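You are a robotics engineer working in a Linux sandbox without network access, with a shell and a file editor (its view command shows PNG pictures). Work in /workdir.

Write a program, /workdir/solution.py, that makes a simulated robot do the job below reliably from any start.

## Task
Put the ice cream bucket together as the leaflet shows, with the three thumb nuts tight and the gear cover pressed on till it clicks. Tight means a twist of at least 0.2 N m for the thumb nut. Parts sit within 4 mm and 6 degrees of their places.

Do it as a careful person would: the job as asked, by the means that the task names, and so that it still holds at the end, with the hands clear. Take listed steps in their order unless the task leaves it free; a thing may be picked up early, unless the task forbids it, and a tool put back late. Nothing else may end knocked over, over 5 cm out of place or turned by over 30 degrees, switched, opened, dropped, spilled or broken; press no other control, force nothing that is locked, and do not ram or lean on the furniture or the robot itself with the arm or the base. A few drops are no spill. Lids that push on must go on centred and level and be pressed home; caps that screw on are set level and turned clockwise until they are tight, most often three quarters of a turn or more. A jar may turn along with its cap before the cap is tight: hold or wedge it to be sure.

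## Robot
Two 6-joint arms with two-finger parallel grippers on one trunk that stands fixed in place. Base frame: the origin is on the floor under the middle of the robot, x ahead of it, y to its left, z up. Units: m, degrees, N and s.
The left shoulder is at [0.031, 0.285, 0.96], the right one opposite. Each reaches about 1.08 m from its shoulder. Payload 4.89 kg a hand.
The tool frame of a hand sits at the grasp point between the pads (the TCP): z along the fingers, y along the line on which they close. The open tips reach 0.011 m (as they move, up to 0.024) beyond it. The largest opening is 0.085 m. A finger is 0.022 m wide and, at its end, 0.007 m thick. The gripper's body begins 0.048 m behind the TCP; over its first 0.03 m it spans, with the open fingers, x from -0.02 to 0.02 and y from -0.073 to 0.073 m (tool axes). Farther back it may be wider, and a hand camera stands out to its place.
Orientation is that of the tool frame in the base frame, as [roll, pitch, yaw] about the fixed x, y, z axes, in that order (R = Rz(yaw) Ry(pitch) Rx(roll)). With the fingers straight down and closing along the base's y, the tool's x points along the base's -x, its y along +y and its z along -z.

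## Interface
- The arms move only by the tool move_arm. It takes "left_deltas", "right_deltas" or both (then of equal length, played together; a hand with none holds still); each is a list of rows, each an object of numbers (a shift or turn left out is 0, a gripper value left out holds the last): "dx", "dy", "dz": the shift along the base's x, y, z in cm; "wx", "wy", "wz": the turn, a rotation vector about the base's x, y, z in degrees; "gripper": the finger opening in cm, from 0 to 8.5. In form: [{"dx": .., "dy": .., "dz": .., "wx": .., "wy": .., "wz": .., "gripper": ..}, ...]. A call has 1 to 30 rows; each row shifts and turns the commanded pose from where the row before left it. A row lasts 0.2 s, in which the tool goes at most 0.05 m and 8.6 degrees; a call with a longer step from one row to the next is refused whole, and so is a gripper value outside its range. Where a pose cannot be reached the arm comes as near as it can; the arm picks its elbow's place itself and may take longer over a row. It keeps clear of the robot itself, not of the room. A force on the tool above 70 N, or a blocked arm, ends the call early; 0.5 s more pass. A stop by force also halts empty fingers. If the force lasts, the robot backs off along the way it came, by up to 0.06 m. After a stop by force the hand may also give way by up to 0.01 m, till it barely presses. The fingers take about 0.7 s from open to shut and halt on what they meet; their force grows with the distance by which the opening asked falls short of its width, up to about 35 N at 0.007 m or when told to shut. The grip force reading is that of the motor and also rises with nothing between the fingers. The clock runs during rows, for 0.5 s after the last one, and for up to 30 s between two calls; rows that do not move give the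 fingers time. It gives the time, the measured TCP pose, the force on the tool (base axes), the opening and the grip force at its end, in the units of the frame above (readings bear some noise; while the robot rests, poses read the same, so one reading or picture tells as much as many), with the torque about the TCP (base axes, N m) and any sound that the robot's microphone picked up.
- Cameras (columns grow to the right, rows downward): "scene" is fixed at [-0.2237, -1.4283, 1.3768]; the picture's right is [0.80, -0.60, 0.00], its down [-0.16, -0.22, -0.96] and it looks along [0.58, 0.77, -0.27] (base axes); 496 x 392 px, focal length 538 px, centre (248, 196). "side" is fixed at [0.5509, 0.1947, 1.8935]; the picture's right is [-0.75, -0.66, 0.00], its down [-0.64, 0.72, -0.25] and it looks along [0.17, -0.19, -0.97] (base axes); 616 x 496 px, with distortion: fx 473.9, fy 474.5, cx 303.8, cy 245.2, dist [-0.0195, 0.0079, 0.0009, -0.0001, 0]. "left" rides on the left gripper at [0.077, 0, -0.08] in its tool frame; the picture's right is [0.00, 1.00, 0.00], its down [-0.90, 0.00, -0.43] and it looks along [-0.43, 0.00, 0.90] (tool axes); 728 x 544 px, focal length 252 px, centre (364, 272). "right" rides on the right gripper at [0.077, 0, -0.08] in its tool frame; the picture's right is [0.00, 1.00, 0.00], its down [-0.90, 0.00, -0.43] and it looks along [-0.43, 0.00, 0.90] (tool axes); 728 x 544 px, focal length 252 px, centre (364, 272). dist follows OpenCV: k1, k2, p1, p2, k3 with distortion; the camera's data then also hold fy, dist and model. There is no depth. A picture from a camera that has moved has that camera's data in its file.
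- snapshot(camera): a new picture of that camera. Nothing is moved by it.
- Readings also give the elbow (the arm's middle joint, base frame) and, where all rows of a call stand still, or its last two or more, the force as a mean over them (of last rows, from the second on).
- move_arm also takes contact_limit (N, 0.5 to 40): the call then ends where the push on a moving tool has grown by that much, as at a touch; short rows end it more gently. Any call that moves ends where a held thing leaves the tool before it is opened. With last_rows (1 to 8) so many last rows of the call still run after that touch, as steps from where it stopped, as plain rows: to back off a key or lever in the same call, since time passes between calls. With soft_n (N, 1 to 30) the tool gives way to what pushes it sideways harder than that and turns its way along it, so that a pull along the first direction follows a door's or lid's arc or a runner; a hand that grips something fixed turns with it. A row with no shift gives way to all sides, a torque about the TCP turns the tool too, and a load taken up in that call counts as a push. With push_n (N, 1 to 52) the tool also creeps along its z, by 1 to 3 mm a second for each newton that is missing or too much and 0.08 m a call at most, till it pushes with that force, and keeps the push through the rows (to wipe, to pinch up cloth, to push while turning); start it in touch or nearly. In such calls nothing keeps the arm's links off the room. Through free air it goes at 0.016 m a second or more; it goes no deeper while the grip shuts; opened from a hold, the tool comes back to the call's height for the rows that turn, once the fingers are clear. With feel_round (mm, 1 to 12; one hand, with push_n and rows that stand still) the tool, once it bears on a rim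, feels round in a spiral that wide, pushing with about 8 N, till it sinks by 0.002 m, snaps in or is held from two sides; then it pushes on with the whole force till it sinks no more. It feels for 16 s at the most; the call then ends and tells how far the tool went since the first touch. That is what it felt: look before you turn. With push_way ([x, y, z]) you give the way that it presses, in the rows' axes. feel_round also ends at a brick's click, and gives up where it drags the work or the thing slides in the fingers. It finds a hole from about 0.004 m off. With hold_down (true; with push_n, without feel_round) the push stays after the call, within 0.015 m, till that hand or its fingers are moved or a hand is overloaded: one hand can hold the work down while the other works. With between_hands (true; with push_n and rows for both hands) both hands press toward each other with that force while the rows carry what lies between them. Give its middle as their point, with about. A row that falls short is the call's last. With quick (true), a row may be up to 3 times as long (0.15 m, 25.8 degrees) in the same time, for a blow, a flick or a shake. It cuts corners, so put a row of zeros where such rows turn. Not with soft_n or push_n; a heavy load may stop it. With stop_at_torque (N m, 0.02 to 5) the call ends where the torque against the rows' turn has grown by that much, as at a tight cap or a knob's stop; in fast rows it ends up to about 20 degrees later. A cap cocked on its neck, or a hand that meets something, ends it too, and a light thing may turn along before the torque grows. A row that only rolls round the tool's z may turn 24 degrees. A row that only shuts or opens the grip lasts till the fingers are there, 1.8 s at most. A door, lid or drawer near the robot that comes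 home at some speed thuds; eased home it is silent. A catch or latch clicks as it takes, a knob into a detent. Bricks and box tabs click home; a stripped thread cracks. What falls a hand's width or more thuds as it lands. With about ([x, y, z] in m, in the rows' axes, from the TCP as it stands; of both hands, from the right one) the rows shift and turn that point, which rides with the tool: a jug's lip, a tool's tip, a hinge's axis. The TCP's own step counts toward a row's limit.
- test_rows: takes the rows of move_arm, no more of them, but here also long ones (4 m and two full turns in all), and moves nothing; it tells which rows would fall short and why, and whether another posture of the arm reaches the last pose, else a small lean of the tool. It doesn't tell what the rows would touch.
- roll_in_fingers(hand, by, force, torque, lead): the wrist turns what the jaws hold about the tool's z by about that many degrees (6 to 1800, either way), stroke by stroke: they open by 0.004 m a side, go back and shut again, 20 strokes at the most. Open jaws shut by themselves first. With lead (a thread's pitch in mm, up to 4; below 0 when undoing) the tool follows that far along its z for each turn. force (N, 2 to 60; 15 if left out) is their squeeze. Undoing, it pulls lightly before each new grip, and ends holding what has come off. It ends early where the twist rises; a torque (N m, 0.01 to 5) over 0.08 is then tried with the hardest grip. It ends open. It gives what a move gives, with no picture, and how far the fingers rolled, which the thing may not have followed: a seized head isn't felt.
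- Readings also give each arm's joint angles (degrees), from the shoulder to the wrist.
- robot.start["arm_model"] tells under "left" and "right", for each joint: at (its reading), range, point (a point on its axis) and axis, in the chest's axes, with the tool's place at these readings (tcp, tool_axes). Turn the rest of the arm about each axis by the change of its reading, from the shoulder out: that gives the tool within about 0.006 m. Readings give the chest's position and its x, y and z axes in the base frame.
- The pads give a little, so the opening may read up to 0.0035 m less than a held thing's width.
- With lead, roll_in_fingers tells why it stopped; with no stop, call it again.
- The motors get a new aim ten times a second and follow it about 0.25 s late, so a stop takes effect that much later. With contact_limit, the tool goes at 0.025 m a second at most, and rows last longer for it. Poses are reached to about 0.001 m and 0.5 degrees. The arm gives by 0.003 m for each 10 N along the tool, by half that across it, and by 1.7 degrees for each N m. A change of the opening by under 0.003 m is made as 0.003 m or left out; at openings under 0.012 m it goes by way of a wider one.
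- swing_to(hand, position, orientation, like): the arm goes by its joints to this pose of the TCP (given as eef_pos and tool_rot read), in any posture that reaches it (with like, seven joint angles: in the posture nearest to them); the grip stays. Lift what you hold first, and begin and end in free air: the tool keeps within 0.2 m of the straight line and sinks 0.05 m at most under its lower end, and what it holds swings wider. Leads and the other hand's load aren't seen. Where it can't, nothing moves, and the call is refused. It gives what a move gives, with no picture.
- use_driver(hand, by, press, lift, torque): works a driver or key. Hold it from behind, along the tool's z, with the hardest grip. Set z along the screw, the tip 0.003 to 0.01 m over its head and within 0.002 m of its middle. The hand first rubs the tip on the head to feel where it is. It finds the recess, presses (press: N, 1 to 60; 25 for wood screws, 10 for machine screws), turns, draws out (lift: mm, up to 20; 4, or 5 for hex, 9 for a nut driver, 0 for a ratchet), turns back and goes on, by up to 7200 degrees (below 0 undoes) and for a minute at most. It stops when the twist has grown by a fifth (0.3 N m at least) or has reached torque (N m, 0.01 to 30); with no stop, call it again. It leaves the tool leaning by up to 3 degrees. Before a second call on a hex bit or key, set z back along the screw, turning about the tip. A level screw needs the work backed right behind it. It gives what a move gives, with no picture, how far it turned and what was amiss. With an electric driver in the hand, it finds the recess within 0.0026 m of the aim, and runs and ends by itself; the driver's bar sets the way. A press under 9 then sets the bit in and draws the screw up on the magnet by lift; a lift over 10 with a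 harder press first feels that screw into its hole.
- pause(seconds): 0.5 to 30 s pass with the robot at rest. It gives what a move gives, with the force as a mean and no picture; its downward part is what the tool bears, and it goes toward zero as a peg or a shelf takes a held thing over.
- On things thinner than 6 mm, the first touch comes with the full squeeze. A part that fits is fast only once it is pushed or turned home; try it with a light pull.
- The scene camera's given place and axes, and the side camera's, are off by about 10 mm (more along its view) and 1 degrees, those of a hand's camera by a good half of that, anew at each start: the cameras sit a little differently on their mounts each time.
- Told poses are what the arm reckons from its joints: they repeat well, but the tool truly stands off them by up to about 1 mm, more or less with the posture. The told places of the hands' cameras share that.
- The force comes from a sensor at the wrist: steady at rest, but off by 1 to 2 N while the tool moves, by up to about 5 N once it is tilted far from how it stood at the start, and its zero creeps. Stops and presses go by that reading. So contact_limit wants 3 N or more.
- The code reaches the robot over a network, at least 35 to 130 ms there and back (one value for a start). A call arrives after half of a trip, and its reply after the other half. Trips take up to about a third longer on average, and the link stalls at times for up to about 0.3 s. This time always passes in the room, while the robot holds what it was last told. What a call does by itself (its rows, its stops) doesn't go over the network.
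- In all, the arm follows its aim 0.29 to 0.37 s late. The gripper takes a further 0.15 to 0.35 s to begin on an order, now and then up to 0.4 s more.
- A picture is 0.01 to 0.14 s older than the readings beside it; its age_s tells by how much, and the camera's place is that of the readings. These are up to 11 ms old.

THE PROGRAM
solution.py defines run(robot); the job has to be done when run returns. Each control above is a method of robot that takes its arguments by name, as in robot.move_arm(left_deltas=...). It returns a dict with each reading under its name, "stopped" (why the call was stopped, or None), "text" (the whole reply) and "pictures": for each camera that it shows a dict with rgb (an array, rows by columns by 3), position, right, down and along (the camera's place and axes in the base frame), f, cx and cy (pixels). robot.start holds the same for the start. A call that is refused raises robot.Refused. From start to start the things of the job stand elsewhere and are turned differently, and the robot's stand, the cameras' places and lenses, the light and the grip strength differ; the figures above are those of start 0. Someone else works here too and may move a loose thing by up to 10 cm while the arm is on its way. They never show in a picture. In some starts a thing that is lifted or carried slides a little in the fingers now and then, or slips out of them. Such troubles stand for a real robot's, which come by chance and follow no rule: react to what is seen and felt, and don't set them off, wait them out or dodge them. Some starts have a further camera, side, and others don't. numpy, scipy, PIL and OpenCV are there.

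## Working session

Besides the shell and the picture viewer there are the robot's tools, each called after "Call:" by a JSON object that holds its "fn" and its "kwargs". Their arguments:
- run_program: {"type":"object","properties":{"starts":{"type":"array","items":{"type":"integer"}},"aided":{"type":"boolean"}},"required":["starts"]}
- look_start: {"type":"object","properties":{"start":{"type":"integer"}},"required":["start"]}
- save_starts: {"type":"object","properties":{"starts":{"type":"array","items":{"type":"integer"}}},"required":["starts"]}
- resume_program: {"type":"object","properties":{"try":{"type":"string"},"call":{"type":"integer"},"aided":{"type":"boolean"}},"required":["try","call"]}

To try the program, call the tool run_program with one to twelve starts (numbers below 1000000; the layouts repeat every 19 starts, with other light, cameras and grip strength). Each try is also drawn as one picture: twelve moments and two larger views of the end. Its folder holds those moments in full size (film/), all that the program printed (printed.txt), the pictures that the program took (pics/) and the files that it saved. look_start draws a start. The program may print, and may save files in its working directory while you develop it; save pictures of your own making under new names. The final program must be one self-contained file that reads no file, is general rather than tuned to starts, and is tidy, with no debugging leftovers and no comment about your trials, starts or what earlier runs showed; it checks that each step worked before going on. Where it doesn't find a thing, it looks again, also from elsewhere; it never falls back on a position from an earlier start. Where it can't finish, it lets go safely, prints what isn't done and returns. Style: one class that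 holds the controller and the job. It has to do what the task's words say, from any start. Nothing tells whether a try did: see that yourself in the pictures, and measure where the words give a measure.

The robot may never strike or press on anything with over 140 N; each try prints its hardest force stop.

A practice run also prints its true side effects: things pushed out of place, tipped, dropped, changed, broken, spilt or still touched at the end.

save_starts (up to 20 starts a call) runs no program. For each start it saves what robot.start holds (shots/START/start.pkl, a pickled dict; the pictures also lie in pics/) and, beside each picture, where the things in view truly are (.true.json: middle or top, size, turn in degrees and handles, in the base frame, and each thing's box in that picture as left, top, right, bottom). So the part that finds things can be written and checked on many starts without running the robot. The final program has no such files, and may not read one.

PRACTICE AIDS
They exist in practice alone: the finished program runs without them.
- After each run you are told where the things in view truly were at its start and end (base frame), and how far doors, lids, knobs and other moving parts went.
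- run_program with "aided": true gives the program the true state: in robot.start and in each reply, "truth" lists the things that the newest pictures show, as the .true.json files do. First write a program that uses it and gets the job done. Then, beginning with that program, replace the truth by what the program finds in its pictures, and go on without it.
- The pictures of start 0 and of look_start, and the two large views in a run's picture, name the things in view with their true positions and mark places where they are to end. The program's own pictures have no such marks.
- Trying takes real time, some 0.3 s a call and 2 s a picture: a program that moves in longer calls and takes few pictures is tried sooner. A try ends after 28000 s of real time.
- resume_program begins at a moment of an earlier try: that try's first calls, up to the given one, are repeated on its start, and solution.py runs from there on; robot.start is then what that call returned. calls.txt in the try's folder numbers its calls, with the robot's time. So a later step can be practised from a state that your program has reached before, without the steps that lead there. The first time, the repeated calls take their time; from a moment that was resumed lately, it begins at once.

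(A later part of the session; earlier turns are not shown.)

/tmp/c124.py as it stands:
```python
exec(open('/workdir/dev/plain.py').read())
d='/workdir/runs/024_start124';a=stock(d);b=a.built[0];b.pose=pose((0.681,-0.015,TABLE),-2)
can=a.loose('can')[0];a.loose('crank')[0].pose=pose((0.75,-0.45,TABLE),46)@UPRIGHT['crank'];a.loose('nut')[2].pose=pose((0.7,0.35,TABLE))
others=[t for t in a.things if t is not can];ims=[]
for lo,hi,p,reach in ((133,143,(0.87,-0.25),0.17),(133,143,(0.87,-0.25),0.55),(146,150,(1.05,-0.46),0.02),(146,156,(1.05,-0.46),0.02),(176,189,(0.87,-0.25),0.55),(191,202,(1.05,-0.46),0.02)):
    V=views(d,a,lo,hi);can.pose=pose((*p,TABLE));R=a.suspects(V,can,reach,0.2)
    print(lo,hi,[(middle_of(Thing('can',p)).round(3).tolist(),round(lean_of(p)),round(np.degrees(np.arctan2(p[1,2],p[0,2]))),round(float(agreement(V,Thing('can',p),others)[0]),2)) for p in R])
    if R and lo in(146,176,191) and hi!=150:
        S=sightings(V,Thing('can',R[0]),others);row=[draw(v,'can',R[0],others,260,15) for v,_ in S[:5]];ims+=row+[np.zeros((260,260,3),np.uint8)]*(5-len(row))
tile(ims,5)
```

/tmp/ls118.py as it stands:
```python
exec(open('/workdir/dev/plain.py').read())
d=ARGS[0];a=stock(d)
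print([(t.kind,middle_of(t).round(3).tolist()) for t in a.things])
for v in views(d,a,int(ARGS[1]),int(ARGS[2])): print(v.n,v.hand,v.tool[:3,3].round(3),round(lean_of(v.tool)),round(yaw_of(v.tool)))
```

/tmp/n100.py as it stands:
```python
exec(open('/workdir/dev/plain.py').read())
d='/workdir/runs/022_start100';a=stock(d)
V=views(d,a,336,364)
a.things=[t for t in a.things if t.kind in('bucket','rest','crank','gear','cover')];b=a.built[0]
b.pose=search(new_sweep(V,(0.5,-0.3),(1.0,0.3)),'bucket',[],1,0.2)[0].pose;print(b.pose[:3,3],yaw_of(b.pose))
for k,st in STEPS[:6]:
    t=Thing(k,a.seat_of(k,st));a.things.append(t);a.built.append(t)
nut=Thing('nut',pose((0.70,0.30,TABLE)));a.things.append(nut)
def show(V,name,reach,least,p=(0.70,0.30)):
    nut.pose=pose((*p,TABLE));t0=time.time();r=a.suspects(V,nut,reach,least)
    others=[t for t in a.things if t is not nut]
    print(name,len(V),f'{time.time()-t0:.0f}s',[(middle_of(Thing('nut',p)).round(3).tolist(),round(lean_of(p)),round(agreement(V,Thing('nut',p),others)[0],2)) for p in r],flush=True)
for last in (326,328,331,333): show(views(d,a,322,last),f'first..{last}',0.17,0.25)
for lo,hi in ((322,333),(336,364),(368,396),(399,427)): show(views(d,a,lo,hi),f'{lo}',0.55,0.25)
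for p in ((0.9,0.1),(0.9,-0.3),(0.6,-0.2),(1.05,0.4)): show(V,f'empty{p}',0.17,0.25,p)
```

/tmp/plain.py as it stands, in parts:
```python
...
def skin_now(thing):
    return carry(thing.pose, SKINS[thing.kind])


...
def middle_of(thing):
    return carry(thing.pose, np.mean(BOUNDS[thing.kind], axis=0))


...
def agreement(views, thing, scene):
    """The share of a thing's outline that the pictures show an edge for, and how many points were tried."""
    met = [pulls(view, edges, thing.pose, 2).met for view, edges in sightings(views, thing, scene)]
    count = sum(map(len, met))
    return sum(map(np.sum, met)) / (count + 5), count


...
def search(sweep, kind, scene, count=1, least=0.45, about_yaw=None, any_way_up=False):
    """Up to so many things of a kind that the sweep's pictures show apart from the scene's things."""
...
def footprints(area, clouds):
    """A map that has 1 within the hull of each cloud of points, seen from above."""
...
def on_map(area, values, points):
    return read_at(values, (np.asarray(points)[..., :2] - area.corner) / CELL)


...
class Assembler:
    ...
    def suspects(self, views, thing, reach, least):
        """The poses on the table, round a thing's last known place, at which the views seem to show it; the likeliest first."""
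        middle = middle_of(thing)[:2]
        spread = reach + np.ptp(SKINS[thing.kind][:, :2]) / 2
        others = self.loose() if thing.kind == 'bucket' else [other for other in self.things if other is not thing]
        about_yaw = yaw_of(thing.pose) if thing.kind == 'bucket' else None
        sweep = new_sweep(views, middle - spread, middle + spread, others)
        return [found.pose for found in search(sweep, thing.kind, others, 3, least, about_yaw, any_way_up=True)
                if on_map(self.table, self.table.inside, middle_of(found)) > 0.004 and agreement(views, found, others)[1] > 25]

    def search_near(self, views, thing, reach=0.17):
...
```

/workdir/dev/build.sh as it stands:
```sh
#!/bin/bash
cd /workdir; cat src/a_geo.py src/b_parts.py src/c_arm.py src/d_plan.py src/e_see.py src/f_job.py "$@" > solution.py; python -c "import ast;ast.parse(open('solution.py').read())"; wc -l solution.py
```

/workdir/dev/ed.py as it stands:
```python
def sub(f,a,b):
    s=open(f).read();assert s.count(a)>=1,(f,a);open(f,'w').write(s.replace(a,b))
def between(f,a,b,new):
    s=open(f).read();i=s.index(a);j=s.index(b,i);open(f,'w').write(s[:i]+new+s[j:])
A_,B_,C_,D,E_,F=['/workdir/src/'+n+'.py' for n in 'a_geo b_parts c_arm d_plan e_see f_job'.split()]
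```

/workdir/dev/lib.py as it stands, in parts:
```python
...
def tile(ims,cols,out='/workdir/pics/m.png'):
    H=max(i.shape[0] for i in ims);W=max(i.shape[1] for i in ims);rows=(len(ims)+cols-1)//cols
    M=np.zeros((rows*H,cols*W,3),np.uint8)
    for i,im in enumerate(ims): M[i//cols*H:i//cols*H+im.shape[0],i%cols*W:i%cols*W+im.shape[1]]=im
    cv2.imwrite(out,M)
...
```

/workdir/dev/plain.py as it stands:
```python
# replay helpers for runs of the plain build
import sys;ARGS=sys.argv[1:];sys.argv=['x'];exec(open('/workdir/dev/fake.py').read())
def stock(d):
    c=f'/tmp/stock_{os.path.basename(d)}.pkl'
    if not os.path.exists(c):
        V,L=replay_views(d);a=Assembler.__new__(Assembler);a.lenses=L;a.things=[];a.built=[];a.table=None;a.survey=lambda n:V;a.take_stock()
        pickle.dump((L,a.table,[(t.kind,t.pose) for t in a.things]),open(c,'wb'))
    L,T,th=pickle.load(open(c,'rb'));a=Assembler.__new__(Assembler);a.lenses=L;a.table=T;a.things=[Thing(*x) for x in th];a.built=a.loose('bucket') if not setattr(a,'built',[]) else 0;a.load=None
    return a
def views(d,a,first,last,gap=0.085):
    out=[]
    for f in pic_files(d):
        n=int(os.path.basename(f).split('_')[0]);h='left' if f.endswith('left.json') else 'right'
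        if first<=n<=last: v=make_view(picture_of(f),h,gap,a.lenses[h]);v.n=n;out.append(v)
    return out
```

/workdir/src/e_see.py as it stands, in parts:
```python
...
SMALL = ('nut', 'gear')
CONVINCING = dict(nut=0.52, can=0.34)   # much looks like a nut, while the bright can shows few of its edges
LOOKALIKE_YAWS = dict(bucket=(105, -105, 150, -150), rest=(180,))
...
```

View /workdir/pics/m.png

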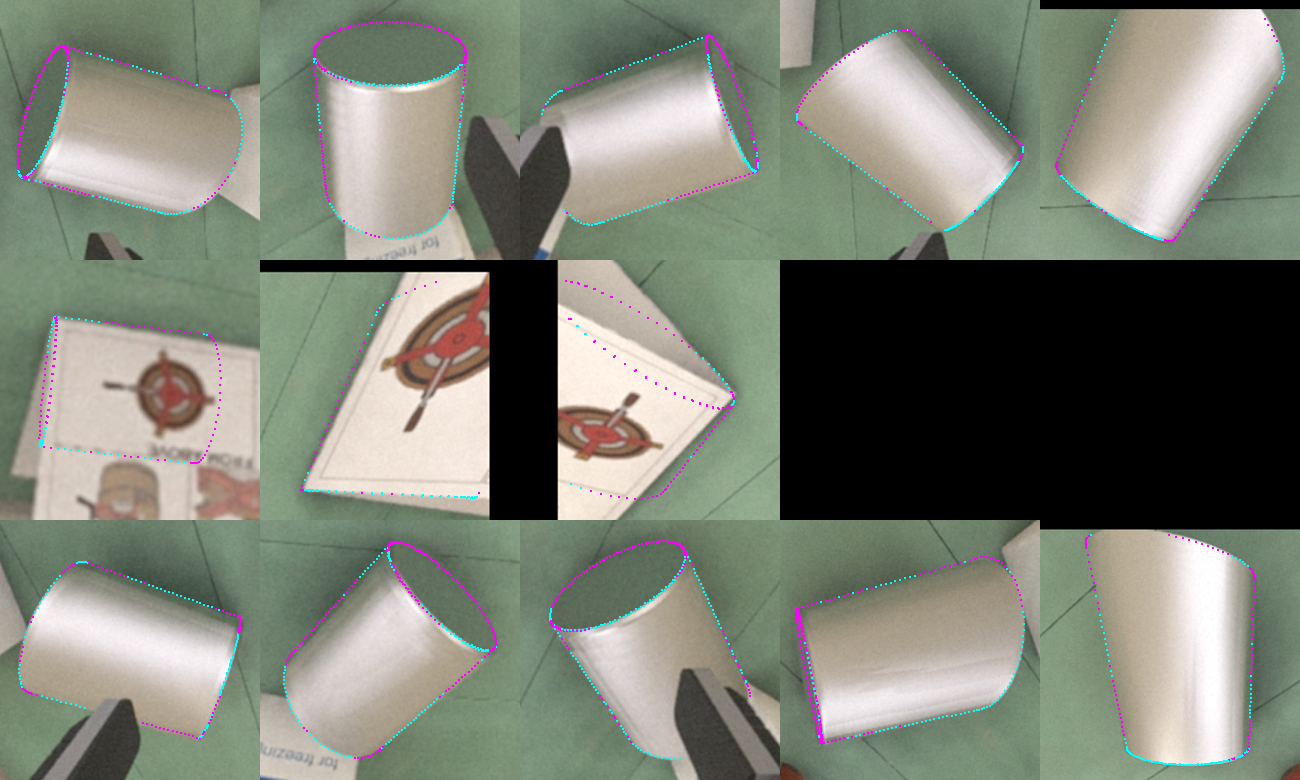

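```bash
cd /workdir; python - <<'E'
exec(open('dev/ed.py').read())
sub(E_,"can=0.34)  ","can=0.4)   ")
sub(F,"""        return [found.pose for found in search(sweep, thing.kind, others, 3, least, about_yaw, any_way_up=True)
                if on_map(self.table, self.table.inside, middle_of(found)) > 0.004
""","""        free = np.minimum(self.table.inside, self.table.apart)
        return [found.pose for found in search(sweep, thing.kind, others, 3, least, about_yaw, any_way_up=True)
                if on_map(self.table, free, middle_of(found)) > 0.004
""")
sub(F,"""middle_of(found)) > 0.004
                and agreement(views, found, others)[1] > 25]""","""middle_of(found)) > 0.004 and agreement(views, found, others)[1] > 25]""")
E
awk 'length>120{print FILENAME": "FNR": "$0}' src/*.py; grep -n CONVINCING src/*.py; python /tmp/c124.py; python /tmp/n100.py | sed 's/np.float64//g' | tail -7
cat > /tmp/cl.py <<'E'
exec(open('/workdir/dev/plain.py').read())
ims=[]
for d in ('022_start100','023_start118','024_start124'):
    a=stock('/workdir/runs/'+d);T=a.table;im=np.dstack([(T.inside>0)*90,(T.inside>0)*120,(T.apart==0)*255]).astype(np.uint8);im[footprints(T,[skin_now(t) for t in a.things])>0]=255;ims.append(im)
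tile(ims,3)
E
python /tmp/cl.py
```

```text
src/e_see.py:311:CONVINCING = dict(nut=0.52, can=0.4)    # much looks like a nut, while the bright can shows few of its edges
src/f_job.py:335:        places = self.suspects(views, thing, reach, CONVINCING.get(thing.kind, 0.45))
133 143 []
133 143 [([1.052, -0.459, 0.788], 88, -36, 0.49), ([0.678, -0.284, 0.788], 89, -89, 0.26)]
146 150 [([1.052, -0.458, 0.787], 88, -35, 0.45)]
146 156 [([1.053, -0.459, 0.786], 88, -35, 0.47)]
176 189 [([1.052, -0.452, 0.784], 92, -30, 0.29)]
191 202 [([1.053, -0.459, 0.786], 87, -35, 0.43)]
336 14 5s [([0.725, 0.384, 0.752], 91, (0.59))]
368 14 1s [([0.725, 0.384, 0.754], 90, (0.57))]
399 14 4s [([0.725, 0.385, 0.752], 92, (0.49))]
empty(0.9, 0.1) 14 1s []
empty(0.9, -0.3) 14 7s []
empty(0.6, -0.2) 14 7s []
empty(1.05, 0.4) 14 1s []
```

View /workdir/pics/m.png

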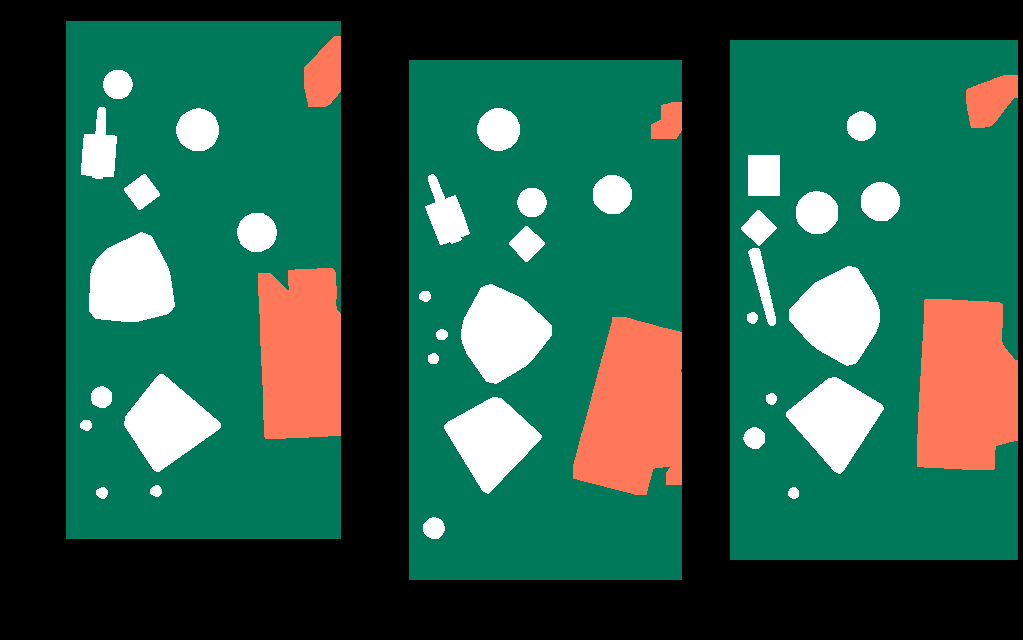

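```bash
cd /workdir; dev/build.sh; cp solution.py dev/solution_v4.py
```

```text
1895 solution.py
```

Call:
{"fn": "run_program", "kwargs": {"starts": [134,135,138,139,140,141,142,143,144,145,146,147]}}

```text
start 134: the program ran to its end; ended at 1364 s after 394 calls; force stops 0; side effects: none; picture: runs/025_start134/film.png
truly, at the start (base frame, m): ice cream bucket middle [0.801, -0.056, 0.827], turned -179.0 degrees; cream can middle [1.063, -0.201, 0.797], turned 156.0 degrees; dasher middle [0.839, -0.302, 0.822], turned -145.0 degrees; can lid middle [0.869, -0.465, 0.754], turned 166.0 degrees; gear frame middle [0.856, 0.214, 0.763], turned -92.0 degrees; crown gear middle [0.668, 0.368, 0.751], turned -53.0 degrees; bucket crank middle [0.631, -0.427, 0.802], turned -96.0 degrees; gear cover middle [0.605, -0.178, 0.773], turned -19.0 degrees; thumb nut middle [0.824, 0.455, 0.748], turned -174.0 degrees; thumb nut middle [0.652, 0.176, 0.748], turned -38.0 degrees; thumb nut middle [0.604, 0.021, 0.748], turned -19.0 degrees; crank rest middle [0.634, -0.395, 0.792], turned -96.0 degrees
truly, at the end (base frame, m): ice cream bucket middle [0.706, -0.018, 0.827], turned -179.0 degrees; cream can middle [0.693, -0.02, 0.813], turned 176.0 degrees; dasher middle [0.694, -0.02, 0.842], turned -179.0 degrees; can lid middle [0.694, -0.02, 0.875], turned -163.0 degrees; gear frame middle [0.699, -0.019, 0.915], turned -179.0 degrees; crown gear middle [0.695, -0.019, 0.915], turned -79.0 degrees; bucket crank middle [0.593, -0.02, 0.896], turned -179.0 degrees; gear cover middle [0.694, -0.019, 0.937], turned -179.0 degrees; thumb nut middle [0.662, 0.09, 0.912], turned 16.0 degrees; thumb nut middle [0.666, -0.128, 0.912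], turned -99.0 degrees; thumb nut middle [0.806, -0.016, 0.912], turned -46.0 degrees; crank rest middle [0.635, -0.395, 0.792], turned -96.0 degrees
can fitted
dasher fitted
lid fitted
frame fitted
nut fitted
nut fitted
the nut does not get tight; trying again
nut fitted
gear fitted
crank fitted
cover fitted

start 135: the program ran to its end; ended at 1237 s after 401 calls; force stops 0; side effects: none; picture: runs/025_start135/film.png
truly, at the start (base frame, m): ice cream bucket middle [0.724, -0.104, 0.827], turned -94.0 degrees; cream can middle [0.953, -0.277, 0.797], turned 33.0 degrees; dasher middle [0.779, -0.322, 0.822], turned -146.0 degrees; can lid middle [0.987, -0.469, 0.754], turned -100.0 degrees; gear frame middle [0.831, 0.21, 0.763], turned 0.0 degrees; crown gear middle [0.636, 0.424, 0.751], turned -76.0 degrees; bucket crank middle [0.639, -0.418, 0.802], turned -91.0 degrees; gear cover middle [0.75, -0.491, 0.773], turned -43.0 degrees; thumb nut middle [0.618, 0.211, 0.748], turned 128.0 degrees; thumb nut middle [0.719, 0.048, 0.748], turned -174.0 degrees; thumb nut middle [0.823, 0.375, 0.748], turned 123.0 degrees; crank rest middle [0.64, -0.387, 0.792], turned -91.0 degrees
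truly, at the end (base frame, m): ice cream bucket middle [0.69, -0.106, 0.827], turned -94.0 degrees; cream can middle [0.689, -0.119, 0.813], turned 44.0 degrees; dasher middle [0.69, -0.118, 0.842], turned -95.0 degrees; can lid middle [0.689, -0.119, 0.875], turned -75.0 degrees; gear frame middle [0.689, -0.114, 0.915], turned -94.0 degrees; crown gear middle [0.69, -0.119, 0.915], turned -125.0 degrees; bucket crank middle [0.682, -0.22, 0.896], turned -95.0 degrees; gear cover middle [0.689, -0.119, 0.937], turned -95.0 degrees; thumb nut middle [0.697, -0.005, 0.912], turned 22.0 degrees; thumb nut middle [0.795, -0.155, 0.912], turned 121.0 degrees; thumb nut middle [0.578, -0.139, 0.912], turned 59.0 degrees; crank rest middle [0.64, -0.387, 0.792], turned -91.0 degrees
can fitted
dasher fitted
lid fitted
frame fitted
nut fitted
nut fitted
nut fitted
gear fitted
crank fitted
cover fitted

start 138: the program ran to its end; ended at 1122 s after 357 calls; force stops 0; side effects: none; picture: runs/025_start138/film.png
truly, at the start (base frame, m): ice cream bucket middle [0.786, -0.09, 0.827], turned -146.0 degrees; cream can middle [1.093, -0.221, 0.797], turned 69.0 degrees; dasher middle [0.805, -0.321, 0.822], turned -82.0 degrees; can lid middle [0.945, -0.477, 0.754], turned -46.0 degrees; gear frame middle [0.879, 0.259, 0.763], turned -177.0 degrees; crown gear middle [0.701, 0.194, 0.751], turned -120.0 degrees; bucket crank middle [0.699, -0.444, 0.802], turned -86.0 degrees; gear cover middle [0.745, -0.591, 0.773], turned 179.0 degrees; thumb nut middle [0.703, 0.433, 0.748], turned 36.0 degrees; thumb nut middle [0.662, 0.264, 0.748], turned -23.0 degrees; thumb nut middle [0.837, 0.428, 0.748], turned -120.0 degrees
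truly, at the end (base frame, m): ice cream bucket middle [0.746, -0.03, 0.827], turned -146.0 degrees; cream can middle [0.736, -0.037, 0.813], turned 62.0 degrees; dasher middle [0.736, -0.037, 0.843], turned -146.0 degrees; can lid middle [0.737, -0.037, 0.875], turned -12.0 degrees; gear frame middle [0.741, -0.035, 0.915], turned -146.0 degrees; crown gear middle [0.737, -0.038, 0.915], turned -130.0 degrees; bucket crank middle [0.653, -0.095, 0.896], turned -145.0 degrees; gear cover middle [0.736, -0.038, 0.937], turned -145.0 degrees; thumb nut middle [0.65, 0.037, 0.912], turned -37.0 degrees; thumb nut middle [0.773, -0.144, 0.912], turned -97.0 degrees; thumb nut middle [0.829, 0.026, 0.912], turned -177.0 degrees; crank rest middle [0.698, -0.413, 0.792], turned -86.0 degrees
can fitted
dasher fitted
lid fitted
frame fitted
nut fitted
nut fitted
nut fitted
gear fitted
crank fitted
cover fitted

start 139: the program ran to its end; ended at 1474 s after 508 calls; force stops 0; side effects: none; picture: runs/025_start139/film.png
truly, at the start (base frame, m): ice cream bucket middle [0.847, -0.126, 0.827], turned -88.0 degrees; cream can middle [0.963, -0.351, 0.797], turned -81.0 degrees; dasher middle [0.721, -0.321, 0.822], turned 169.0 degrees; can lid middle [0.979, -0.546, 0.754], turned 114.0 degrees; gear frame middle [0.899, 0.147, 0.763], turned -11.0 degrees; crown gear middle [0.758, 0.36, 0.751], turned 54.0 degrees; bucket crank middle [0.68, -0.498, 0.802], turned -90.0 degrees; gear cover middle [0.79, -0.56, 0.773], turned 110.0 degrees; thumb nut middle [0.705, 0.029, 0.748], turned -88.0 degrees; thumb nut middle [0.664, -0.053, 0.748], turned 105.0 degrees; thumb nut middle [0.722, 0.173, 0.748], turned -117.0 degrees; crank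 rest middle [0.68, -0.467, 0.792], turned -90.0 degrees
truly, at the end (base frame, m): ice cream bucket middle [0.767, -0.125, 0.827], turned -85.0 degrees; cream can middle [0.767, -0.137, 0.813], turned -61.0 degrees; dasher middle [0.768, -0.138, 0.843], turned -85.0 degrees; can lid middle [0.767, -0.137, 0.875], turned 149.0 degrees; gear frame middle [0.767, -0.133, 0.915], turned -85.0 degrees; crown gear middle [0.768, -0.139, 0.915], turned 15.0 degrees; bucket crank middle [0.777, -0.241, 0.896], turned -85.0 degrees; gear cover middle [0.767, -0.139, 0.937], turned -85.0 degrees; thumb nut middle [0.879, -0.157, 0.912], turned -112.0 degrees; thumb nut middle [0.661, -0.176, 0.912], turned 143.0 degrees; thumb nut middle [0.758, -0.025, 0.912], turned -173.0 degrees; crank rest middle [0.68, -0.467, 0.792], turned -90.0 degrees
the nut slipped out of the fingers; trying again
the nut slipped out of the fingers; trying again
the frame does not lie as it did; trying again
can fitted
the dasher slipped out of the fingers; trying again
dasher fitted
lid fitted
the frame does not sit right; trying again
frame fitted
nut fitted
nut fitted
the nut slipped out of the fingers; trying again
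nut fitted
gear fitted
crank fitted
the cover slipped out of the fingers; trying again
cover fitted

start 140: the program ran to its end; ended at 1314 s after 432 calls; force stops 0; side effects: none; picture: runs/025_start140/film.png
truly, at the start (base frame, m): ice cream bucket middle [0.817, -0.054, 0.827], turned 0.0 degrees; cream can middle [0.875, -0.344, 0.797], turned 86.0 degrees; dasher middle [0.741, -0.343, 0.822], turned -75.0 degrees; can lid middle [1.112, -0.413, 0.754], turned -95.0 degrees; gear frame middle [0.835, 0.247, 0.763], turned 74.0 degrees; crown gear middle [0.631, 0.24, 0.751], turned -113.0 degrees; bucket crank middle [0.982, -0.224, 0.766], turned 2.0 degrees; gear cover middle [0.789, -0.482, 0.773], turned 37.0 degrees; thumb nut middle [0.663, 0.023, 0.748], turned 173.0 degrees; thumb nut middle [0.648, 0.133, 0.748], turned -98.0 degrees; thumb nut middle [0.651, 0.362, 0.748], turned -122.0 degrees; crank rest middle [0.653, -0.461, 0.792], turned -90.0 degrees
truly, at the end (base frame, m): ice cream bucket middle [0.677, -0.036, 0.827], turned -1.0 degrees; cream can middle [0.689, -0.036, 0.813], turned 115.0 degrees; dasher middle [0.689, -0.035, 0.842], turned -2.0 degrees; can lid middle [0.688, -0.036, 0.875], turned -82.0 degrees; gear frame middle [0.684, -0.035, 0.915], turned -1.0 degrees; crown gear middle [0.689, -0.035, 0.915], turned -130.0 degrees; bucket crank middle [0.792, -0.038, 0.896], turned -2.0 degrees; gear cover middle [0.689, -0.035, 0.937], turned -2.0 degrees; thumb nut middle [0.577, -0.033, 0.912], turned 120.0 degrees; thumb nut middle [0.721, 0.072, 0.912], turned -132.0 degrees; thumb nut middle [0.716, -0.146, 0.912], turned 160.0 degrees; crank rest middle [0.653, -0.461, 0.792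], turned -90.0 degrees
can fitted
dasher fitted
lid fitted
frame fitted
nut fitted
the nut is not where it was; trying again
the nut slipped out of the fingers; trying again
the nut slipped out of the fingers; trying again
nut fitted
nut fitted
gear fitted
crank fitted
cover fitted

start 141: the program ran to its end; ended at 1596 s after 574 calls; force stops 0; side effects: churn cover on the floor; picture: runs/025_start141/film.png
truly, at the start (base frame, m): ice cream bucket middle [0.859, -0.045, 0.827], turned -101.0 degrees; cream can middle [1.098, -0.243, 0.797], turned -156.0 degrees; dasher middle [0.927, -0.28, 0.822], turned 131.0 degrees; can lid middle [0.835, -0.518, 0.754], turned -4.0 degrees; gear frame middle [0.839, 0.247, 0.763], turned -89.0 degrees; crown gear middle [0.664, 0.349, 0.751], turned 89.0 degrees; bucket crank middle [0.661, -0.199, 0.766], turned 75.0 degrees; gear cover middle [0.803, -0.372, 0.773], turned -103.0 degrees; thumb nut middle [0.683, 0.038, 0.748], turned 1.0 degrees; thumb nut middle [0.722, 0.485, 0.748], turned -106.0 degrees; thumb nut middle [0.721, 0.427, 0.748], turned -22.0 degrees; crank rest middle [0.703, -0.361, 0.792], turned -90.0 degrees
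truly, at the end (base frame, m): ice cream bucket middle [0.742, -0.044, 0.827], turned -101.0 degrees; cream can middle [0.74, -0.057, 0.813], turned -112.0 degrees; dasher middle [0.74, -0.057, 0.842], turned 79.0 degrees; can lid middle [0.741, -0.056, 0.875], turned 31.0 degrees; gear frame middle [0.741, -0.051, 0.915], turned -101.0 degrees; crown gear middle [0.741, -0.057, 0.915], turned 60.0 degrees; bucket crank middle [0.722, -0.156, 0.896], turned -100.0 degrees; gear cover middle [-0.383, -0.59, 0.035], turned -75.0 degrees; thumb nut middle [0.841, -0.105, 0.912], turned -25.0 degrees; thumb nut middle [0.627, -0.064, 0.912], turned -177.0 degrees; thumb nut middle [0.76, 0.056, 0.912], turned -94.0 degrees; crank rest middle [0.702, -0.361, 0.792], turned -91.0 degrees
can fitted
dasher fitted
lid fitted
frame fitted
nut fitted
nut fitted
nut fitted
gear fitted
crank fitted
the cover slipped out of the fingers; trying again
the cover slipped out of the fingers; trying again
the cover is lost. Not done: cover

start 142: the program ran to its end; ended at 1221 s after 395 calls; force stops 0; side effects: none; picture: runs/025_start142/film.png
truly, at the start (base frame, m): ice cream bucket middle [0.833, -0.028, 0.827], turned -1.0 degrees; cream can middle [1.02, -0.301, 0.797], turned -151.0 degrees; dasher middle [0.77, -0.286, 0.822], turned -51.0 degrees; can lid middle [0.99, -0.461, 0.754], turned 46.0 degrees; gear frame middle [0.813, 0.262, 0.763], turned 96.0 degrees; crown gear middle [0.663, 0.444, 0.751], turned 9.0 degrees; bucket crank middle [0.662, -0.14, 0.766], turned 92.0 degrees; gear cover middle [0.801, -0.453, 0.773], turned 34.0 degrees; thumb nut middle [0.645, 0.073, 0.748], turned -171.0 degrees; thumb nut middle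 [0.651, 0.012, 0.748], turned -86.0 degrees; thumb nut middle [0.639, 0.13, 0.748], turned 84.0 degrees; crank rest middle [0.653, -0.361, 0.792], turned -90.0 degrees
truly, at the end (base frame, m): ice cream bucket middle [0.716, -0.064, 0.827], turned 1.0 degrees; cream can middle [0.728, -0.064, 0.813], turned -134.0 degrees; dasher middle [0.729, -0.064, 0.842], turned 1.0 degrees; can lid middle [0.728, -0.065, 0.875], turned 76.0 degrees; gear frame middle [0.723, -0.065, 0.915], turned 1.0 degrees; crown gear middle [0.729, -0.065, 0.915], turned -35.0 degrees; bucket crank middle [0.832, -0.064, 0.896], turned 0.0 degrees; gear cover middle [0.729, -0.065, 0.937], turned 0.0 degrees; thumb nut middle [0.615, -0.065, 0.912], turned 158.0 degrees; thumb nut middle [0.756, 0.046, 0.912], turned -116.0 degrees; thumb nut middle [0.758, -0.172, 0.912], turned 20.0 degrees; crank rest middle [0.653, -0.361, 0.792], turned -90.0 degrees
can fitted
dasher fitted
lid fitted
frame fitted
nut fitted
nut fitted
nut fitted
gear fitted
crank fitted
cover fitted

start 143: the program ran to its end; ended at 1235 s after 398 calls; force stops 0; side effects: none; picture: runs/025_start143/film.png
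truly, at the start (base frame, m): ice cream bucket middle [0.83, -0.013, 0.827], turned 0.0 degrees; cream can middle [0.944, -0.296, 0.797], turned -110.0 degrees; dasher middle [0.64, -0.23, 0.822], turned -91.0 degrees; can lid middle [0.786, -0.269, 0.754], turned 155.0 degrees; gear frame middle [0.834, 0.262, 0.763], turned -94.0 degrees; crown gear middle [0.631, 0.293, 0.751], turned -157.0 degrees; bucket crank middle [0.652, -0.083, 0.766], turned 75.0 degrees; gear cover middle [0.897, -0.485, 0.773], turned 48.0 degrees; thumb nut middle [0.673, 0.195, 0.748], turned 79.0 degrees; thumb nut middle [0.729, 0.43, 0.748], turned -152.0 degrees; thumb nut middle [0.625, -0.006, 0.748], turned 163.0 degrees; crank rest middle [0.653, -0.361, 0.792], turned -90.0 degrees
truly, at the end (base frame, m): ice cream bucket middle [0.697, -0.014, 0.827], turned -2.0 degrees; cream can middle [0.709, -0.015, 0.813], turned -97.0 degrees; dasher middle [0.709, -0.016, 0.842], turned -3.0 degrees; can lid middle [0.709, -0.015, 0.875], turned 167.0 degrees; gear frame middle [0.703, -0.015, 0.915], turned -2.0 degrees; crown gear middle [0.709, -0.016, 0.915], turned 167.0 degrees; bucket crank middle [0.811, -0.018, 0.896], turned -2.0 degrees; gear cover middle [0.708, -0.015, 0.937], turned -2.0 degrees; thumb nut middle [0.742, 0.094, 0.912], turned 44.0 degrees; thumb nut middle [0.734, -0.125, 0.912], turned 129.0 degrees; thumb nut middle [0.596, -0.011, 0.912], turned 132.0 degrees; crank rest middle [0.653, -0.361, 0.792], turned -90.0 degrees
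can fitted
dasher fitted
lid fitted
frame fitted
nut fitted
nut fitted
nut fitted
gear fitted
crank fitted
cover fitted

start 144: the program ran to its end; ended at 1204 s after 393 calls; force stops 0; side effects: none; picture: runs/025_start144/film.png
truly, at the start (base frame, m): ice cream bucket middle [0.801, -0.001, 0.827], turned 1.0 degrees; cream can middle [0.865, -0.256, 0.797], turned -81.0 degrees; dasher middle [0.65, -0.249, 0.822], turned 30.0 degrees; can lid middle [1.026, -0.262, 0.754], turned 46.0 degrees; gear frame middle [0.836, 0.294, 0.763], turned -85.0 degrees; crown gear middle [0.63, 0.398, 0.751], turned 101.0 degrees; bucket crank middle [0.635, -0.429, 0.802], turned -87.0 degrees; gear cover middle [0.756, -0.388, 0.773], turned -96.0 degrees; thumb nut middle [0.597, 0.247, 0.748], turned -74.0 degrees; thumb nut middle [0.637, 0.041, 0.748], turned 154.0 degrees; thumb nut middle [0.647, 0.329, 0.748], turned -111.0 degrees; crank rest middle [0.633, -0.398, 0.792], turned -87.0 degrees
truly, at the end (base frame, m): ice cream bucket middle [0.703, -0.003, 0.827], turned 1.0 degrees; cream can middle [0.715, -0.003, 0.813], turned -64.0 degrees; dasher middle [0.714, -0.003, 0.843], turned 1.0 degrees; can lid middle [0.715, -0.003, 0.875], turned 62.0 degrees; gear frame middle [0.709, -0.004, 0.915], turned 1.0 degrees; crown gear middle [0.714, -0.003, 0.915], turned 73.0 degrees; bucket crank middle [0.818, -0.002, 0.896], turned 1.0 degrees; gear cover middle [0.715, -0.004, 0.937], turned 0.0 degrees; thumb nut middle [0.602, -0.004, 0.912], turned -120.0 degrees; thumb nut middle [0.743, 0.106, 0.912], turned 132.0 degrees; thumb nut middle [0.745, -0.112, 0.912], turned 166.0 degrees; crank rest middle [0.633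, -0.398, 0.792], turned -87.0 degrees
can fitted
dasher fitted
lid fitted
frame fitted
nut fitted
nut fitted
nut fitted
gear fitted
crank fitted
cover fitted

start 145: the program ran to its end; ended at 1191 s after 363 calls; force stops 0; side effects: none; picture: runs/025_start145/film.png
truly, at the start (base frame, m): ice cream bucket middle [0.736, 0.058, 0.827], turned -177.0 degrees; cream can middle [0.974, -0.261, 0.797], turned -37.0 degrees; dasher middle [0.725, -0.146, 0.822], turned 111.0 degrees; can lid middle [1.001, -0.458, 0.754], turned -28.0 degrees; gear frame middle [0.846, 0.438, 0.763], turned 93.0 degrees; crown gear middle [0.635, 0.388, 0.751], turned -52.0 degrees; bucket crank middle [0.72, -0.345, 0.802], turned -100.0 degrees; gear cover middle [0.992, -0.066, 0.773], turned -28.0 degrees; thumb nut middle [0.777, 0.255, 0.748], turned -136.0 degrees; thumb nut middle [0.663, 0.264, 0.748], turned -164.0 degrees; thumb nut middle [0.646, 0.47, 0.748], turned -158.0 degrees; crank rest middle [0.726, -0.314, 0.792], turned -100.0 degrees
truly, at the end (base frame, m): ice cream bucket middle [0.735, 0.059, 0.827], turned -177.0 degrees; cream can middle [0.723, 0.058, 0.813], turned -5.0 degrees; dasher middle [0.723, 0.058, 0.843], turned -177.0 degrees; can lid middle [0.723, 0.058, 0.875], turned 5.0 degrees; gear frame middle [0.73, 0.059, 0.915], turned -177.0 degrees; crown gear middle [0.724, 0.059, 0.915], turned -79.0 degrees; bucket crank middle [0.622, 0.053, 0.896], turned -177.0 degrees; gear cover middle [0.724, 0.058, 0.937], turned -177.0 degrees; thumb nut middle [0.7, -0.052, 0.912], turned 168.0 degrees; thumb nut middle [0.836, 0.065, 0.912], turned 154.0 degrees; thumb nut middle [0.688, 0.166, 0.912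], turned 128.0 degrees
can fitted
the dasher does not lie as it did; trying again
dasher fitted
lid fitted
frame fitted
nut fitted
nut fitted
nut fitted
gear fitted
crank fitted
cover fitted

start 146: the program ran to its end; ended at 1204 s after 409 calls; force stops 0; side effects: none; picture: runs/025_start146/film.png
truly, at the start (base frame, m): ice cream bucket middle [0.725, 0.021, 0.827], turned -86.0 degrees; cream can middle [0.949, -0.032, 0.797], turned -71.0 degrees; dasher middle [0.69, -0.182, 0.822], turned 60.0 degrees; can lid middle [1.046, -0.258, 0.754], turned 66.0 degrees; gear frame middle [0.809, 0.3, 0.763], turned 84.0 degrees; crown gear middle [0.63, 0.381, 0.751], turned 83.0 degrees; bucket crank middle [0.638, -0.354, 0.802], turned -105.0 degrees; gear cover middle [0.835, -0.31, 0.773], turned 120.0 degrees; thumb nut middle [0.891, 0.117, 0.748], turned -65.0 degrees; thumb nut middle [0.6, 0.308, 0.748], turned -6.0 degrees; thumb nut middle [0.615, 0.515, 0.748], turned -23.0 degrees; crank rest middle [0.646, -0.324, 0.792], turned -105.0 degrees
truly, at the end (base frame, m): ice cream bucket middle [0.689, 0.021, 0.827], turned -86.0 degrees; cream can middle [0.691, 0.009, 0.813], turned -65.0 degrees; dasher middle [0.69, 0.009, 0.842], turned 94.0 degrees; can lid middle [0.69, 0.01, 0.875], turned 85.0 degrees; gear frame middle [0.69, 0.014, 0.915], turned -87.0 degrees; crown gear middle [0.69, 0.009, 0.915], turned 41.0 degrees; bucket crank middle [0.695, -0.093, 0.896], turned -87.0 degrees; gear cover middle [0.69, 0.009, 0.937], turned -87.0 degrees; thumb nut middle [0.801, -0.014, 0.912], turned -108.0 degrees; thumb nut middle [0.683, 0.121, 0.912], turned -87.0 degrees; thumb nut middle [0.583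, -0.028, 0.912], turned -98.0 degrees; crank rest middle [0.646, -0.324, 0.792], turned -105.0 degrees
can fitted
dasher fitted
lid fitted
frame fitted
nut fitted
the nut is not where it was; trying again
nut fitted
nut fitted
gear fitted
crank fitted
cover fitted

start 147: the program ran to its end; ended at 1424 s after 476 calls; force stops 0; side effects: none; picture: runs/025_start147/film.png
truly, at the start (base frame, m): ice cream bucket middle [0.748, -0.033, 0.827], turned 1.0 degrees; cream can middle [0.975, -0.158, 0.797], turned -17.0 degrees; dasher middle [0.796, -0.234, 0.822], turned -20.0 degrees; can lid middle [0.97, -0.367, 0.754], turned -145.0 degrees; gear frame middle [0.835, 0.291, 0.763], turned -98.0 degrees; crown gear middle [0.642, 0.418, 0.751], turned 103.0 degrees; bucket crank middle [0.634, -0.409, 0.802], turned -117.0 degrees; gear cover middle [0.781, -0.391, 0.773], turned 1.0 degrees; thumb nut middle [0.609, 0.282, 0.748], turned -61.0 degrees; thumb nut middle [0.961, 0.03, 0.748], turned 115.0 degrees; thumb nut middle [0.63, 0.194, 0.748], turned 80.0 degrees; crank rest middle [0.649, -0.381, 0.792], turned -117.0 degrees
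truly, at the end (base frame, m): ice cream bucket middle [0.747, -0.033, 0.827], turned 1.0 degrees; cream can middle [0.76, -0.034, 0.813], turned -1.0 degrees; dasher middle [0.76, -0.034, 0.842], turned 2.0 degrees; can lid middle [0.76, -0.033, 0.875], turned -129.0 degrees; gear frame middle [0.755, -0.034, 0.915], turned 1.0 degrees; crown gear middle [0.761, -0.034, 0.915], turned 28.0 degrees; bucket crank middle [0.864, -0.031, 0.896], turned 1.0 degrees; gear cover middle [0.76, -0.034, 0.937], turned 1.0 degrees; thumb nut middle [0.646, -0.035, 0.912], turned -113.0 degrees; thumb nut middle [0.791, -0.141, 0.912], turned 147.0 degrees; thumb nut middle [0.786, 0.077, 0.912], turned 52.0 degrees; crank rest middle [0.648, -0.381, 0.792], turned -117.0 degrees
can fitted
dasher fitted
lid fitted
frame fitted
the nut slipped out of the fingers; trying again
nut fitted
nut fitted
the nut slipped out of the fingers; trying again
nut fitted
the gear slipped out of the fingers; trying again
the gear is not where it was; trying again
the gear is not where it was; trying again
gear fitted
crank fitted
cover fitted
```

```bash
cd /workdir; python /tmp/ls118.py runs/025_start141 385 470 | tail -n +2 | tr -s ' ' | paste - - ; sed -n 385,440p runs/025_start141/calls.txt | awk '{printf "%s:%s:%s ", $1,$2,substr($4,1,1)}'
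```

```text
385 left [0.66 0.35 0.82] 180 -180	387 left [ 0.74 -0.06 0.99] 179 155
389 left [ 0.74 -0.06 0.96] 179 155	391 left [ 0.74 -0.06 0.96] 179 155
393 left [ 0.74 -0.06 0.96] 179 155	396 left [ 0.74 -0.06 0.97] 179 155
398 left [ 0.74 -0.06 0.96] 180 154	400 left [ 0.74 -0.06 0.96] 179 154
402 left [ 0.74 -0.06 0.96] 179 154	407 left [ 0.72 -0.05 0.97] 180 154
409 left [ 0.74 -0.04 0.97] 180 82	412 right [ 0.93 -0.56 0.99] 151 76
414 right [ 0.93 -0.56 0.84] 151 76	417 right [ 0.94 -0.54 0.8 ] 151 75
420 right [ 0.94 -0.54 0.85] 151 75	423 right [ 0.73 -0.14 0.98] 179 -101
425 right [ 0.73 -0.13 0.96] 179 -101	427 right [ 0.73 -0.13 0.96] 178 -101
429 right [ 0.73 -0.13 0.96] 178 -101	432 right [ 0.73 -0.13 0.97] 179 -101
434 right [ 0.73 -0.13 0.96] 179 -101	436 right [ 0.73 -0.13 0.96] 179 -101
438 right [ 0.73 -0.13 0.96] 179 -101	443 right [ 0.73 -0.13 0.97] 179 -101
445 right [ 0.73 -0.13 0.96] 179 -101	447 right [ 0.73 -0.13 0.96] 178 -101
449 right [ 0.73 -0.13 0.96] 179 -101	457 right [ 0.74 -0.08 0.97] 180 -101
459 right [ 0.71 -0.06 0.97] 180 -172	461 right [ 0.69 -0.39 0.98] 180 -173
463 right [ 0.75 -0.27 0.98] 180 116	465 right [ 0.89 -0.29 0.98] 180 44
468 right [ 0.79 -0.48 0.98] 180 -100	470 right [ 0.79 -0.46 0.98] 180 -102
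385:1200.0:m 386:1200.1:s 387:1202.1:m 388:1202.3:s 389:1204.3:m 390:1204.4:s 391:1206.8:m 392:1209.6:m 393:1210.9:m 394:1213.3:m 395:1213.5:s 396:1215.6:m 397:1215.7:s 398:1217.8:m 399:1217.9:s 400:1219.9:m 401:1220.1:s 402:1222.2:m 403:1228.7:m 404:1230.0:m 405:1231.5:m 406:1233.9:m 407:1235.9:m 408:1236.1:s 409:1239.9:m 410:1240.1:s 411:1244.1:m 412:1244.2:s 413:1248.1:m 414:1248.2:s 415:1251.8:m 416:1252.0:s 417:1258.9:m 418:1260.2:m 419:1260.4:s 420:1262.2:m 421:1262.3:s 422:1264.6:m 423:1264.8:s 424:1267.6:m 425:1267.7:s 426:1271.5:m 427:1271.7:s 428:1273.3:m 429:1274.9:m 430:1276.3:m 431:1278.7:m 432:1278.8:s 433:1281.0:m 434:1281.2:s 435:1285.0:m 436:1285.2:s 437:1288.4:m 438:1288.6:s 439:1292.4:m 440:1292.5:s 
```

```bash
cd /workdir; python /tmp/ls118.py runs/025_start141 470 520 | tail -n +2 | tr -s ' ' | paste - - ; sed -n 465,505p runs/025_start141/calls.txt | awk '{printf "%s:%s:%s ", $1,$2,substr($4,1,1)}'; python - <<'E'
import cv2,glob,numpy as np,os
d='/workdir/runs/025_start141/pics/'
fs=sorted([f for f in glob.glob(d+'*_right.png') if 470<=int(os.path.basename(f).split('_')[0])<=503],key=lambda f:int(os.path.basename(f).split('_')[0]))
ims=[]
for f in fs[:16]:
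    im=cv2.resize(cv2.imread(f),(320,240),interpolation=cv2.INTER_AREA);cv2.putText(im,os.path.basename(f)[:3],(5,18),0,0.6,(0,255,255),2);ims.append(im)
ims+=[ims[0]*0]*(-len(ims)%4)
cv2.imwrite('/workdir/pics/m.png',np.vstack([np.hstack(ims[i:i+4]) for i in range(0,len(ims),4)]))
E
```

```text
470 right [ 0.79 -0.46 0.98] 180 -102	472 right [ 0.81 -0.37 0.99] 180 -102
474 right [ 0.81 -0.37 0.86] 180 -102	476 right [ 0.8 -0.37 0.81] 179 -102
481 right [ 0.8 -0.37 0.91] 180 -102	483 right [ 0.8 -0.4 0.98] 180 -102
485 right [ 0.77 -0.37 0.98] 180 -174	487 right [ 0.69 -0.4 0.98] 179 -174
489 right [ 0.75 -0.29 0.98] 180 114	491 right [ 0.88 -0.31 0.98] 180 42
495 right [ 0.78 -0.5 0.98] 180 -102	497 right [ 0.78 -0.48 0.98] 180 -104
499 right [ 0.8 -0.39 0.99] 179 -104	501 right [ 0.8 -0.39 0.86] 180 -104
503 right [ 0.8 -0.39 0.81] 180 -104	506 right [ 0.8 -0.39 0.86] 180 -104
510 right [ 0.8 -0.39 1.07] 180 -104	512 right [ 0.79 -0.42 0.98] 180 -104
514 right [ 0.76 -0.39 0.98] 180 -176	516 right [ 0.79 -0.36 0.98] 180 111
518 right [ 0.82 -0.37 0.98] 180 40	
465:1337.2:m 466:1337.4:s 467:1341.6:m 468:1341.7:s 469:1349.2:m 470:1352.8:m 471:1352.9:s 472:1360.3:m 473:1360.4:s 474:1365.2:m 475:1365.4:s 476:1370.2:m 477:1370.3:s 478:1375.8:m 479:1375.9:s 480:1383.5:m 481:1388.1:m 482:1388.2:s 483:1395.2:m 484:1398.0:m 485:1398.1:s 486:1401.2:m 487:1401.3:s 488:1404.5:m 489:1404.6:s 490:1407.0:m 491:1407.2:s 492:1411.6:m 493:1411.7:s 494:1417.9:m 495:1418.0:s 496:1421.5:m 497:1421.6:s 498:1427.2:m 499:1430.0:m 500:1430.2:s 501:1433.2:m 502:1433.3:s 503:1436.5:m 504:1436.7:s 505:1439.0:m 
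```

View /workdir/pics/m.png

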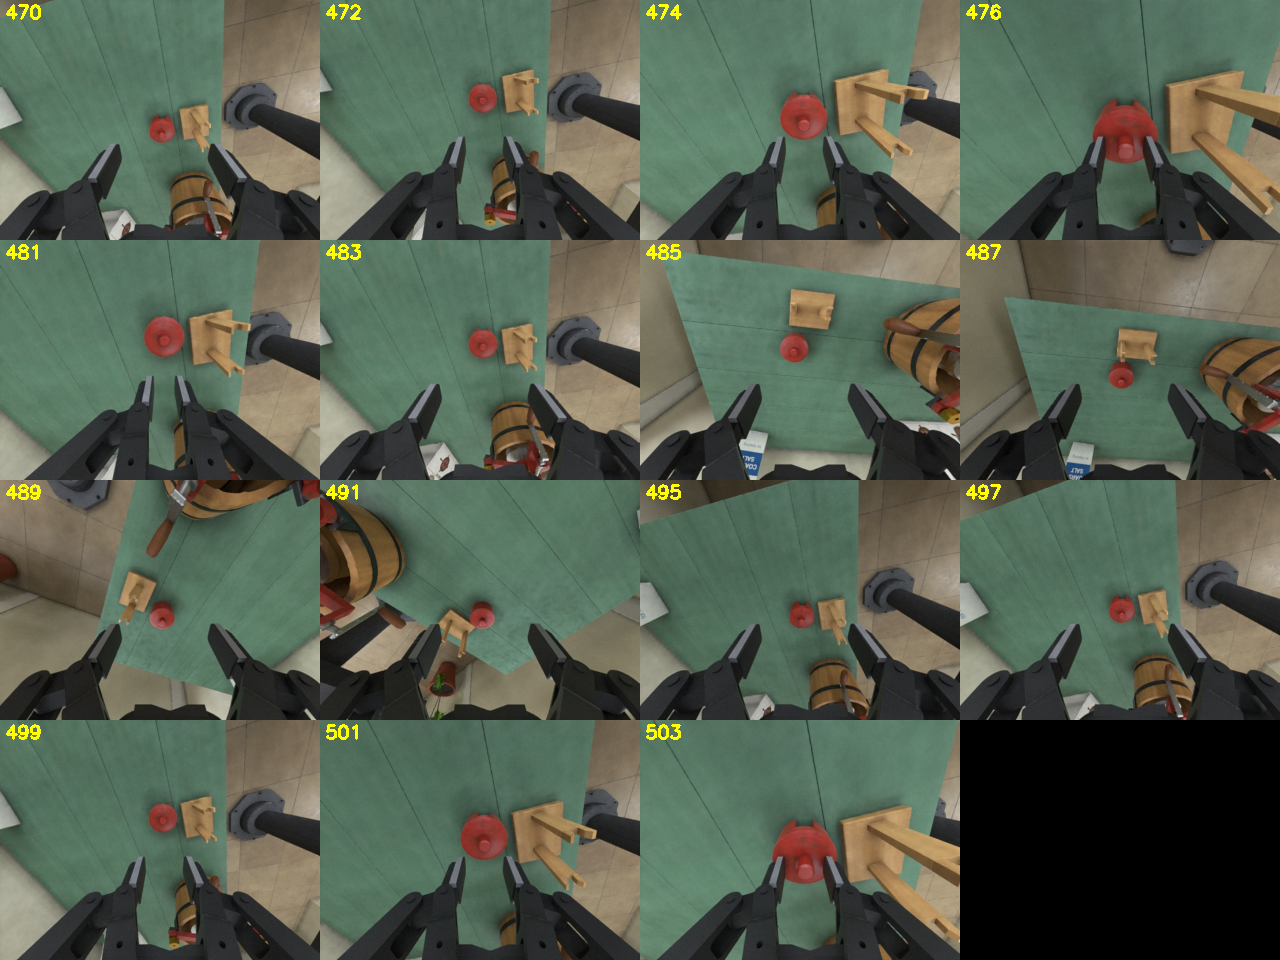

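```bash
cd /workdir; python /tmp/ls118.py runs/025_start147 290 410 | tail -n +2 | tr -s ' ' | sed 's/right/r/;s/left/l/' | paste - - - ; grep -n roll runs/025_start134/calls.txt | cut -d: -f2 | paste -s; grep -n roll runs/024_start136/calls.txt | cut -d: -f2 | paste -s;  grep -n roll runs/025_start135/calls.txt | cut -d: -f2 | paste -s
```

```text
290 r [ 0.79 -0.14 0.97] 179 121	292 r [ 0.79 -0.14 0.95] 179 121	294 r [ 0.79 -0.14 0.95] 179 121
296 r [ 0.79 -0.14 0.95] 178 121	302 r [ 0.79 -0.14 0.97] 180 -164	312 r [ 0.77 -0.15 0.97] 180 -142
314 r [ 0.77 -0.13 0.97] 180 146	318 l [0.65 0.42 0.98] 180 -165	320 l [0.65 0.42 0.82] 180 -165
322 l [0.65 0.42 0.78] 180 -165	325 l [0.65 0.42 0.82] 180 -165	329 l [0.71 0.18 1.04] 180 172
331 l [0.67 0.19 0.97] 180 172	333 l [0.7 0.21 0.97] 180 100	335 l [0.7 0.2 0.98] 150 150
337 l [0.7 0.2 0.81] 149 150	339 l [0.68 0.21 0.77] 143 149	341 l [0.68 0.21 0.77] 142 143
345 l [0.68 0.21 0.82] 142 143	347 l [0.66 0.21 0.82] 137 152	352 l [0.64 0.23 0.81] 136 151
355 l [0.61 0.24 0.84] 136 151	357 l [0.65 0.22 0.97] 180 150	359 l [0.65 0.18 0.97] 179 -138
361 l [0.66 0.2 0.98] 140 166	363 l [0.66 0.2 0.81] 140 165	367 l [0.63 0.2 0.84] 140 165
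369 l [0.67 0.2 0.97] 180 165	371 l [0.68 0.16 0.97] 180 -123	373 l [0.73 0.23 0.98] 140 165
375 l [0.73 0.23 0.81] 140 165	377 l [0.77 0.22 0.77] 140 165	380 l [0.77 0.22 0.82] 140 165
382 l [0.71 0.22 0.82] 128 -138	387 l [0.72 0.25 0.8 ] 128 -137	390 l [0.68 0.19 0.99] 147 -111
392 l [0.68 0.19 0.82] 147 -112	394 l [0.7 0.2 0.78] 147 -110	396 l [0.7 0.2 0.78] 146 -111
399 l [0.7 0.2 0.82] 146 -111	401 l [0.7 0.21 0.8 ] 121 -74	406 l [0.69 0.25 0.78] 121 -74
408 l [0.71 0.2 0.98] 180 164	410 l [0.7 0.2 0.82] 180 165	
229 521.0 s roll_in_fingers	230 585.1 s roll_in_fingers	231 657.5 s roll_in_fingers	252 761.8 s roll_in_fingers	253 828.5 s roll_in_fingers	254 890.3 s roll_in_fingers	255 905.8 s roll_in_fingers	280 1014.1 s roll_in_fingers	293 1104.6 s roll_in_fingers	294 1179.4 s roll_in_fingers
208 453.8 s roll_in_fingers	221 543.0 s roll_in_fingers	222 578.9 s roll_in_fingers	247 684.1 s roll_in_fingers	248 747.9 s roll_in_fingers	249 784.6 s roll_in_fingers	313 968.9 s roll_in_fingers	314 1033.2 s roll_in_fingers	315 1068.4 s roll_in_fingers
196 431.5 s roll_in_fingers	197 495.5 s roll_in_fingers	198 533.7 s roll_in_fingers	229 651.7 s roll_in_fingers	230 715.3 s roll_in_fingers	231 764.1 s roll_in_fingers	252 866.6 s roll_in_fingers	253 931.1 s roll_in_fingers	254 966.3 s roll_in_fingers
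```

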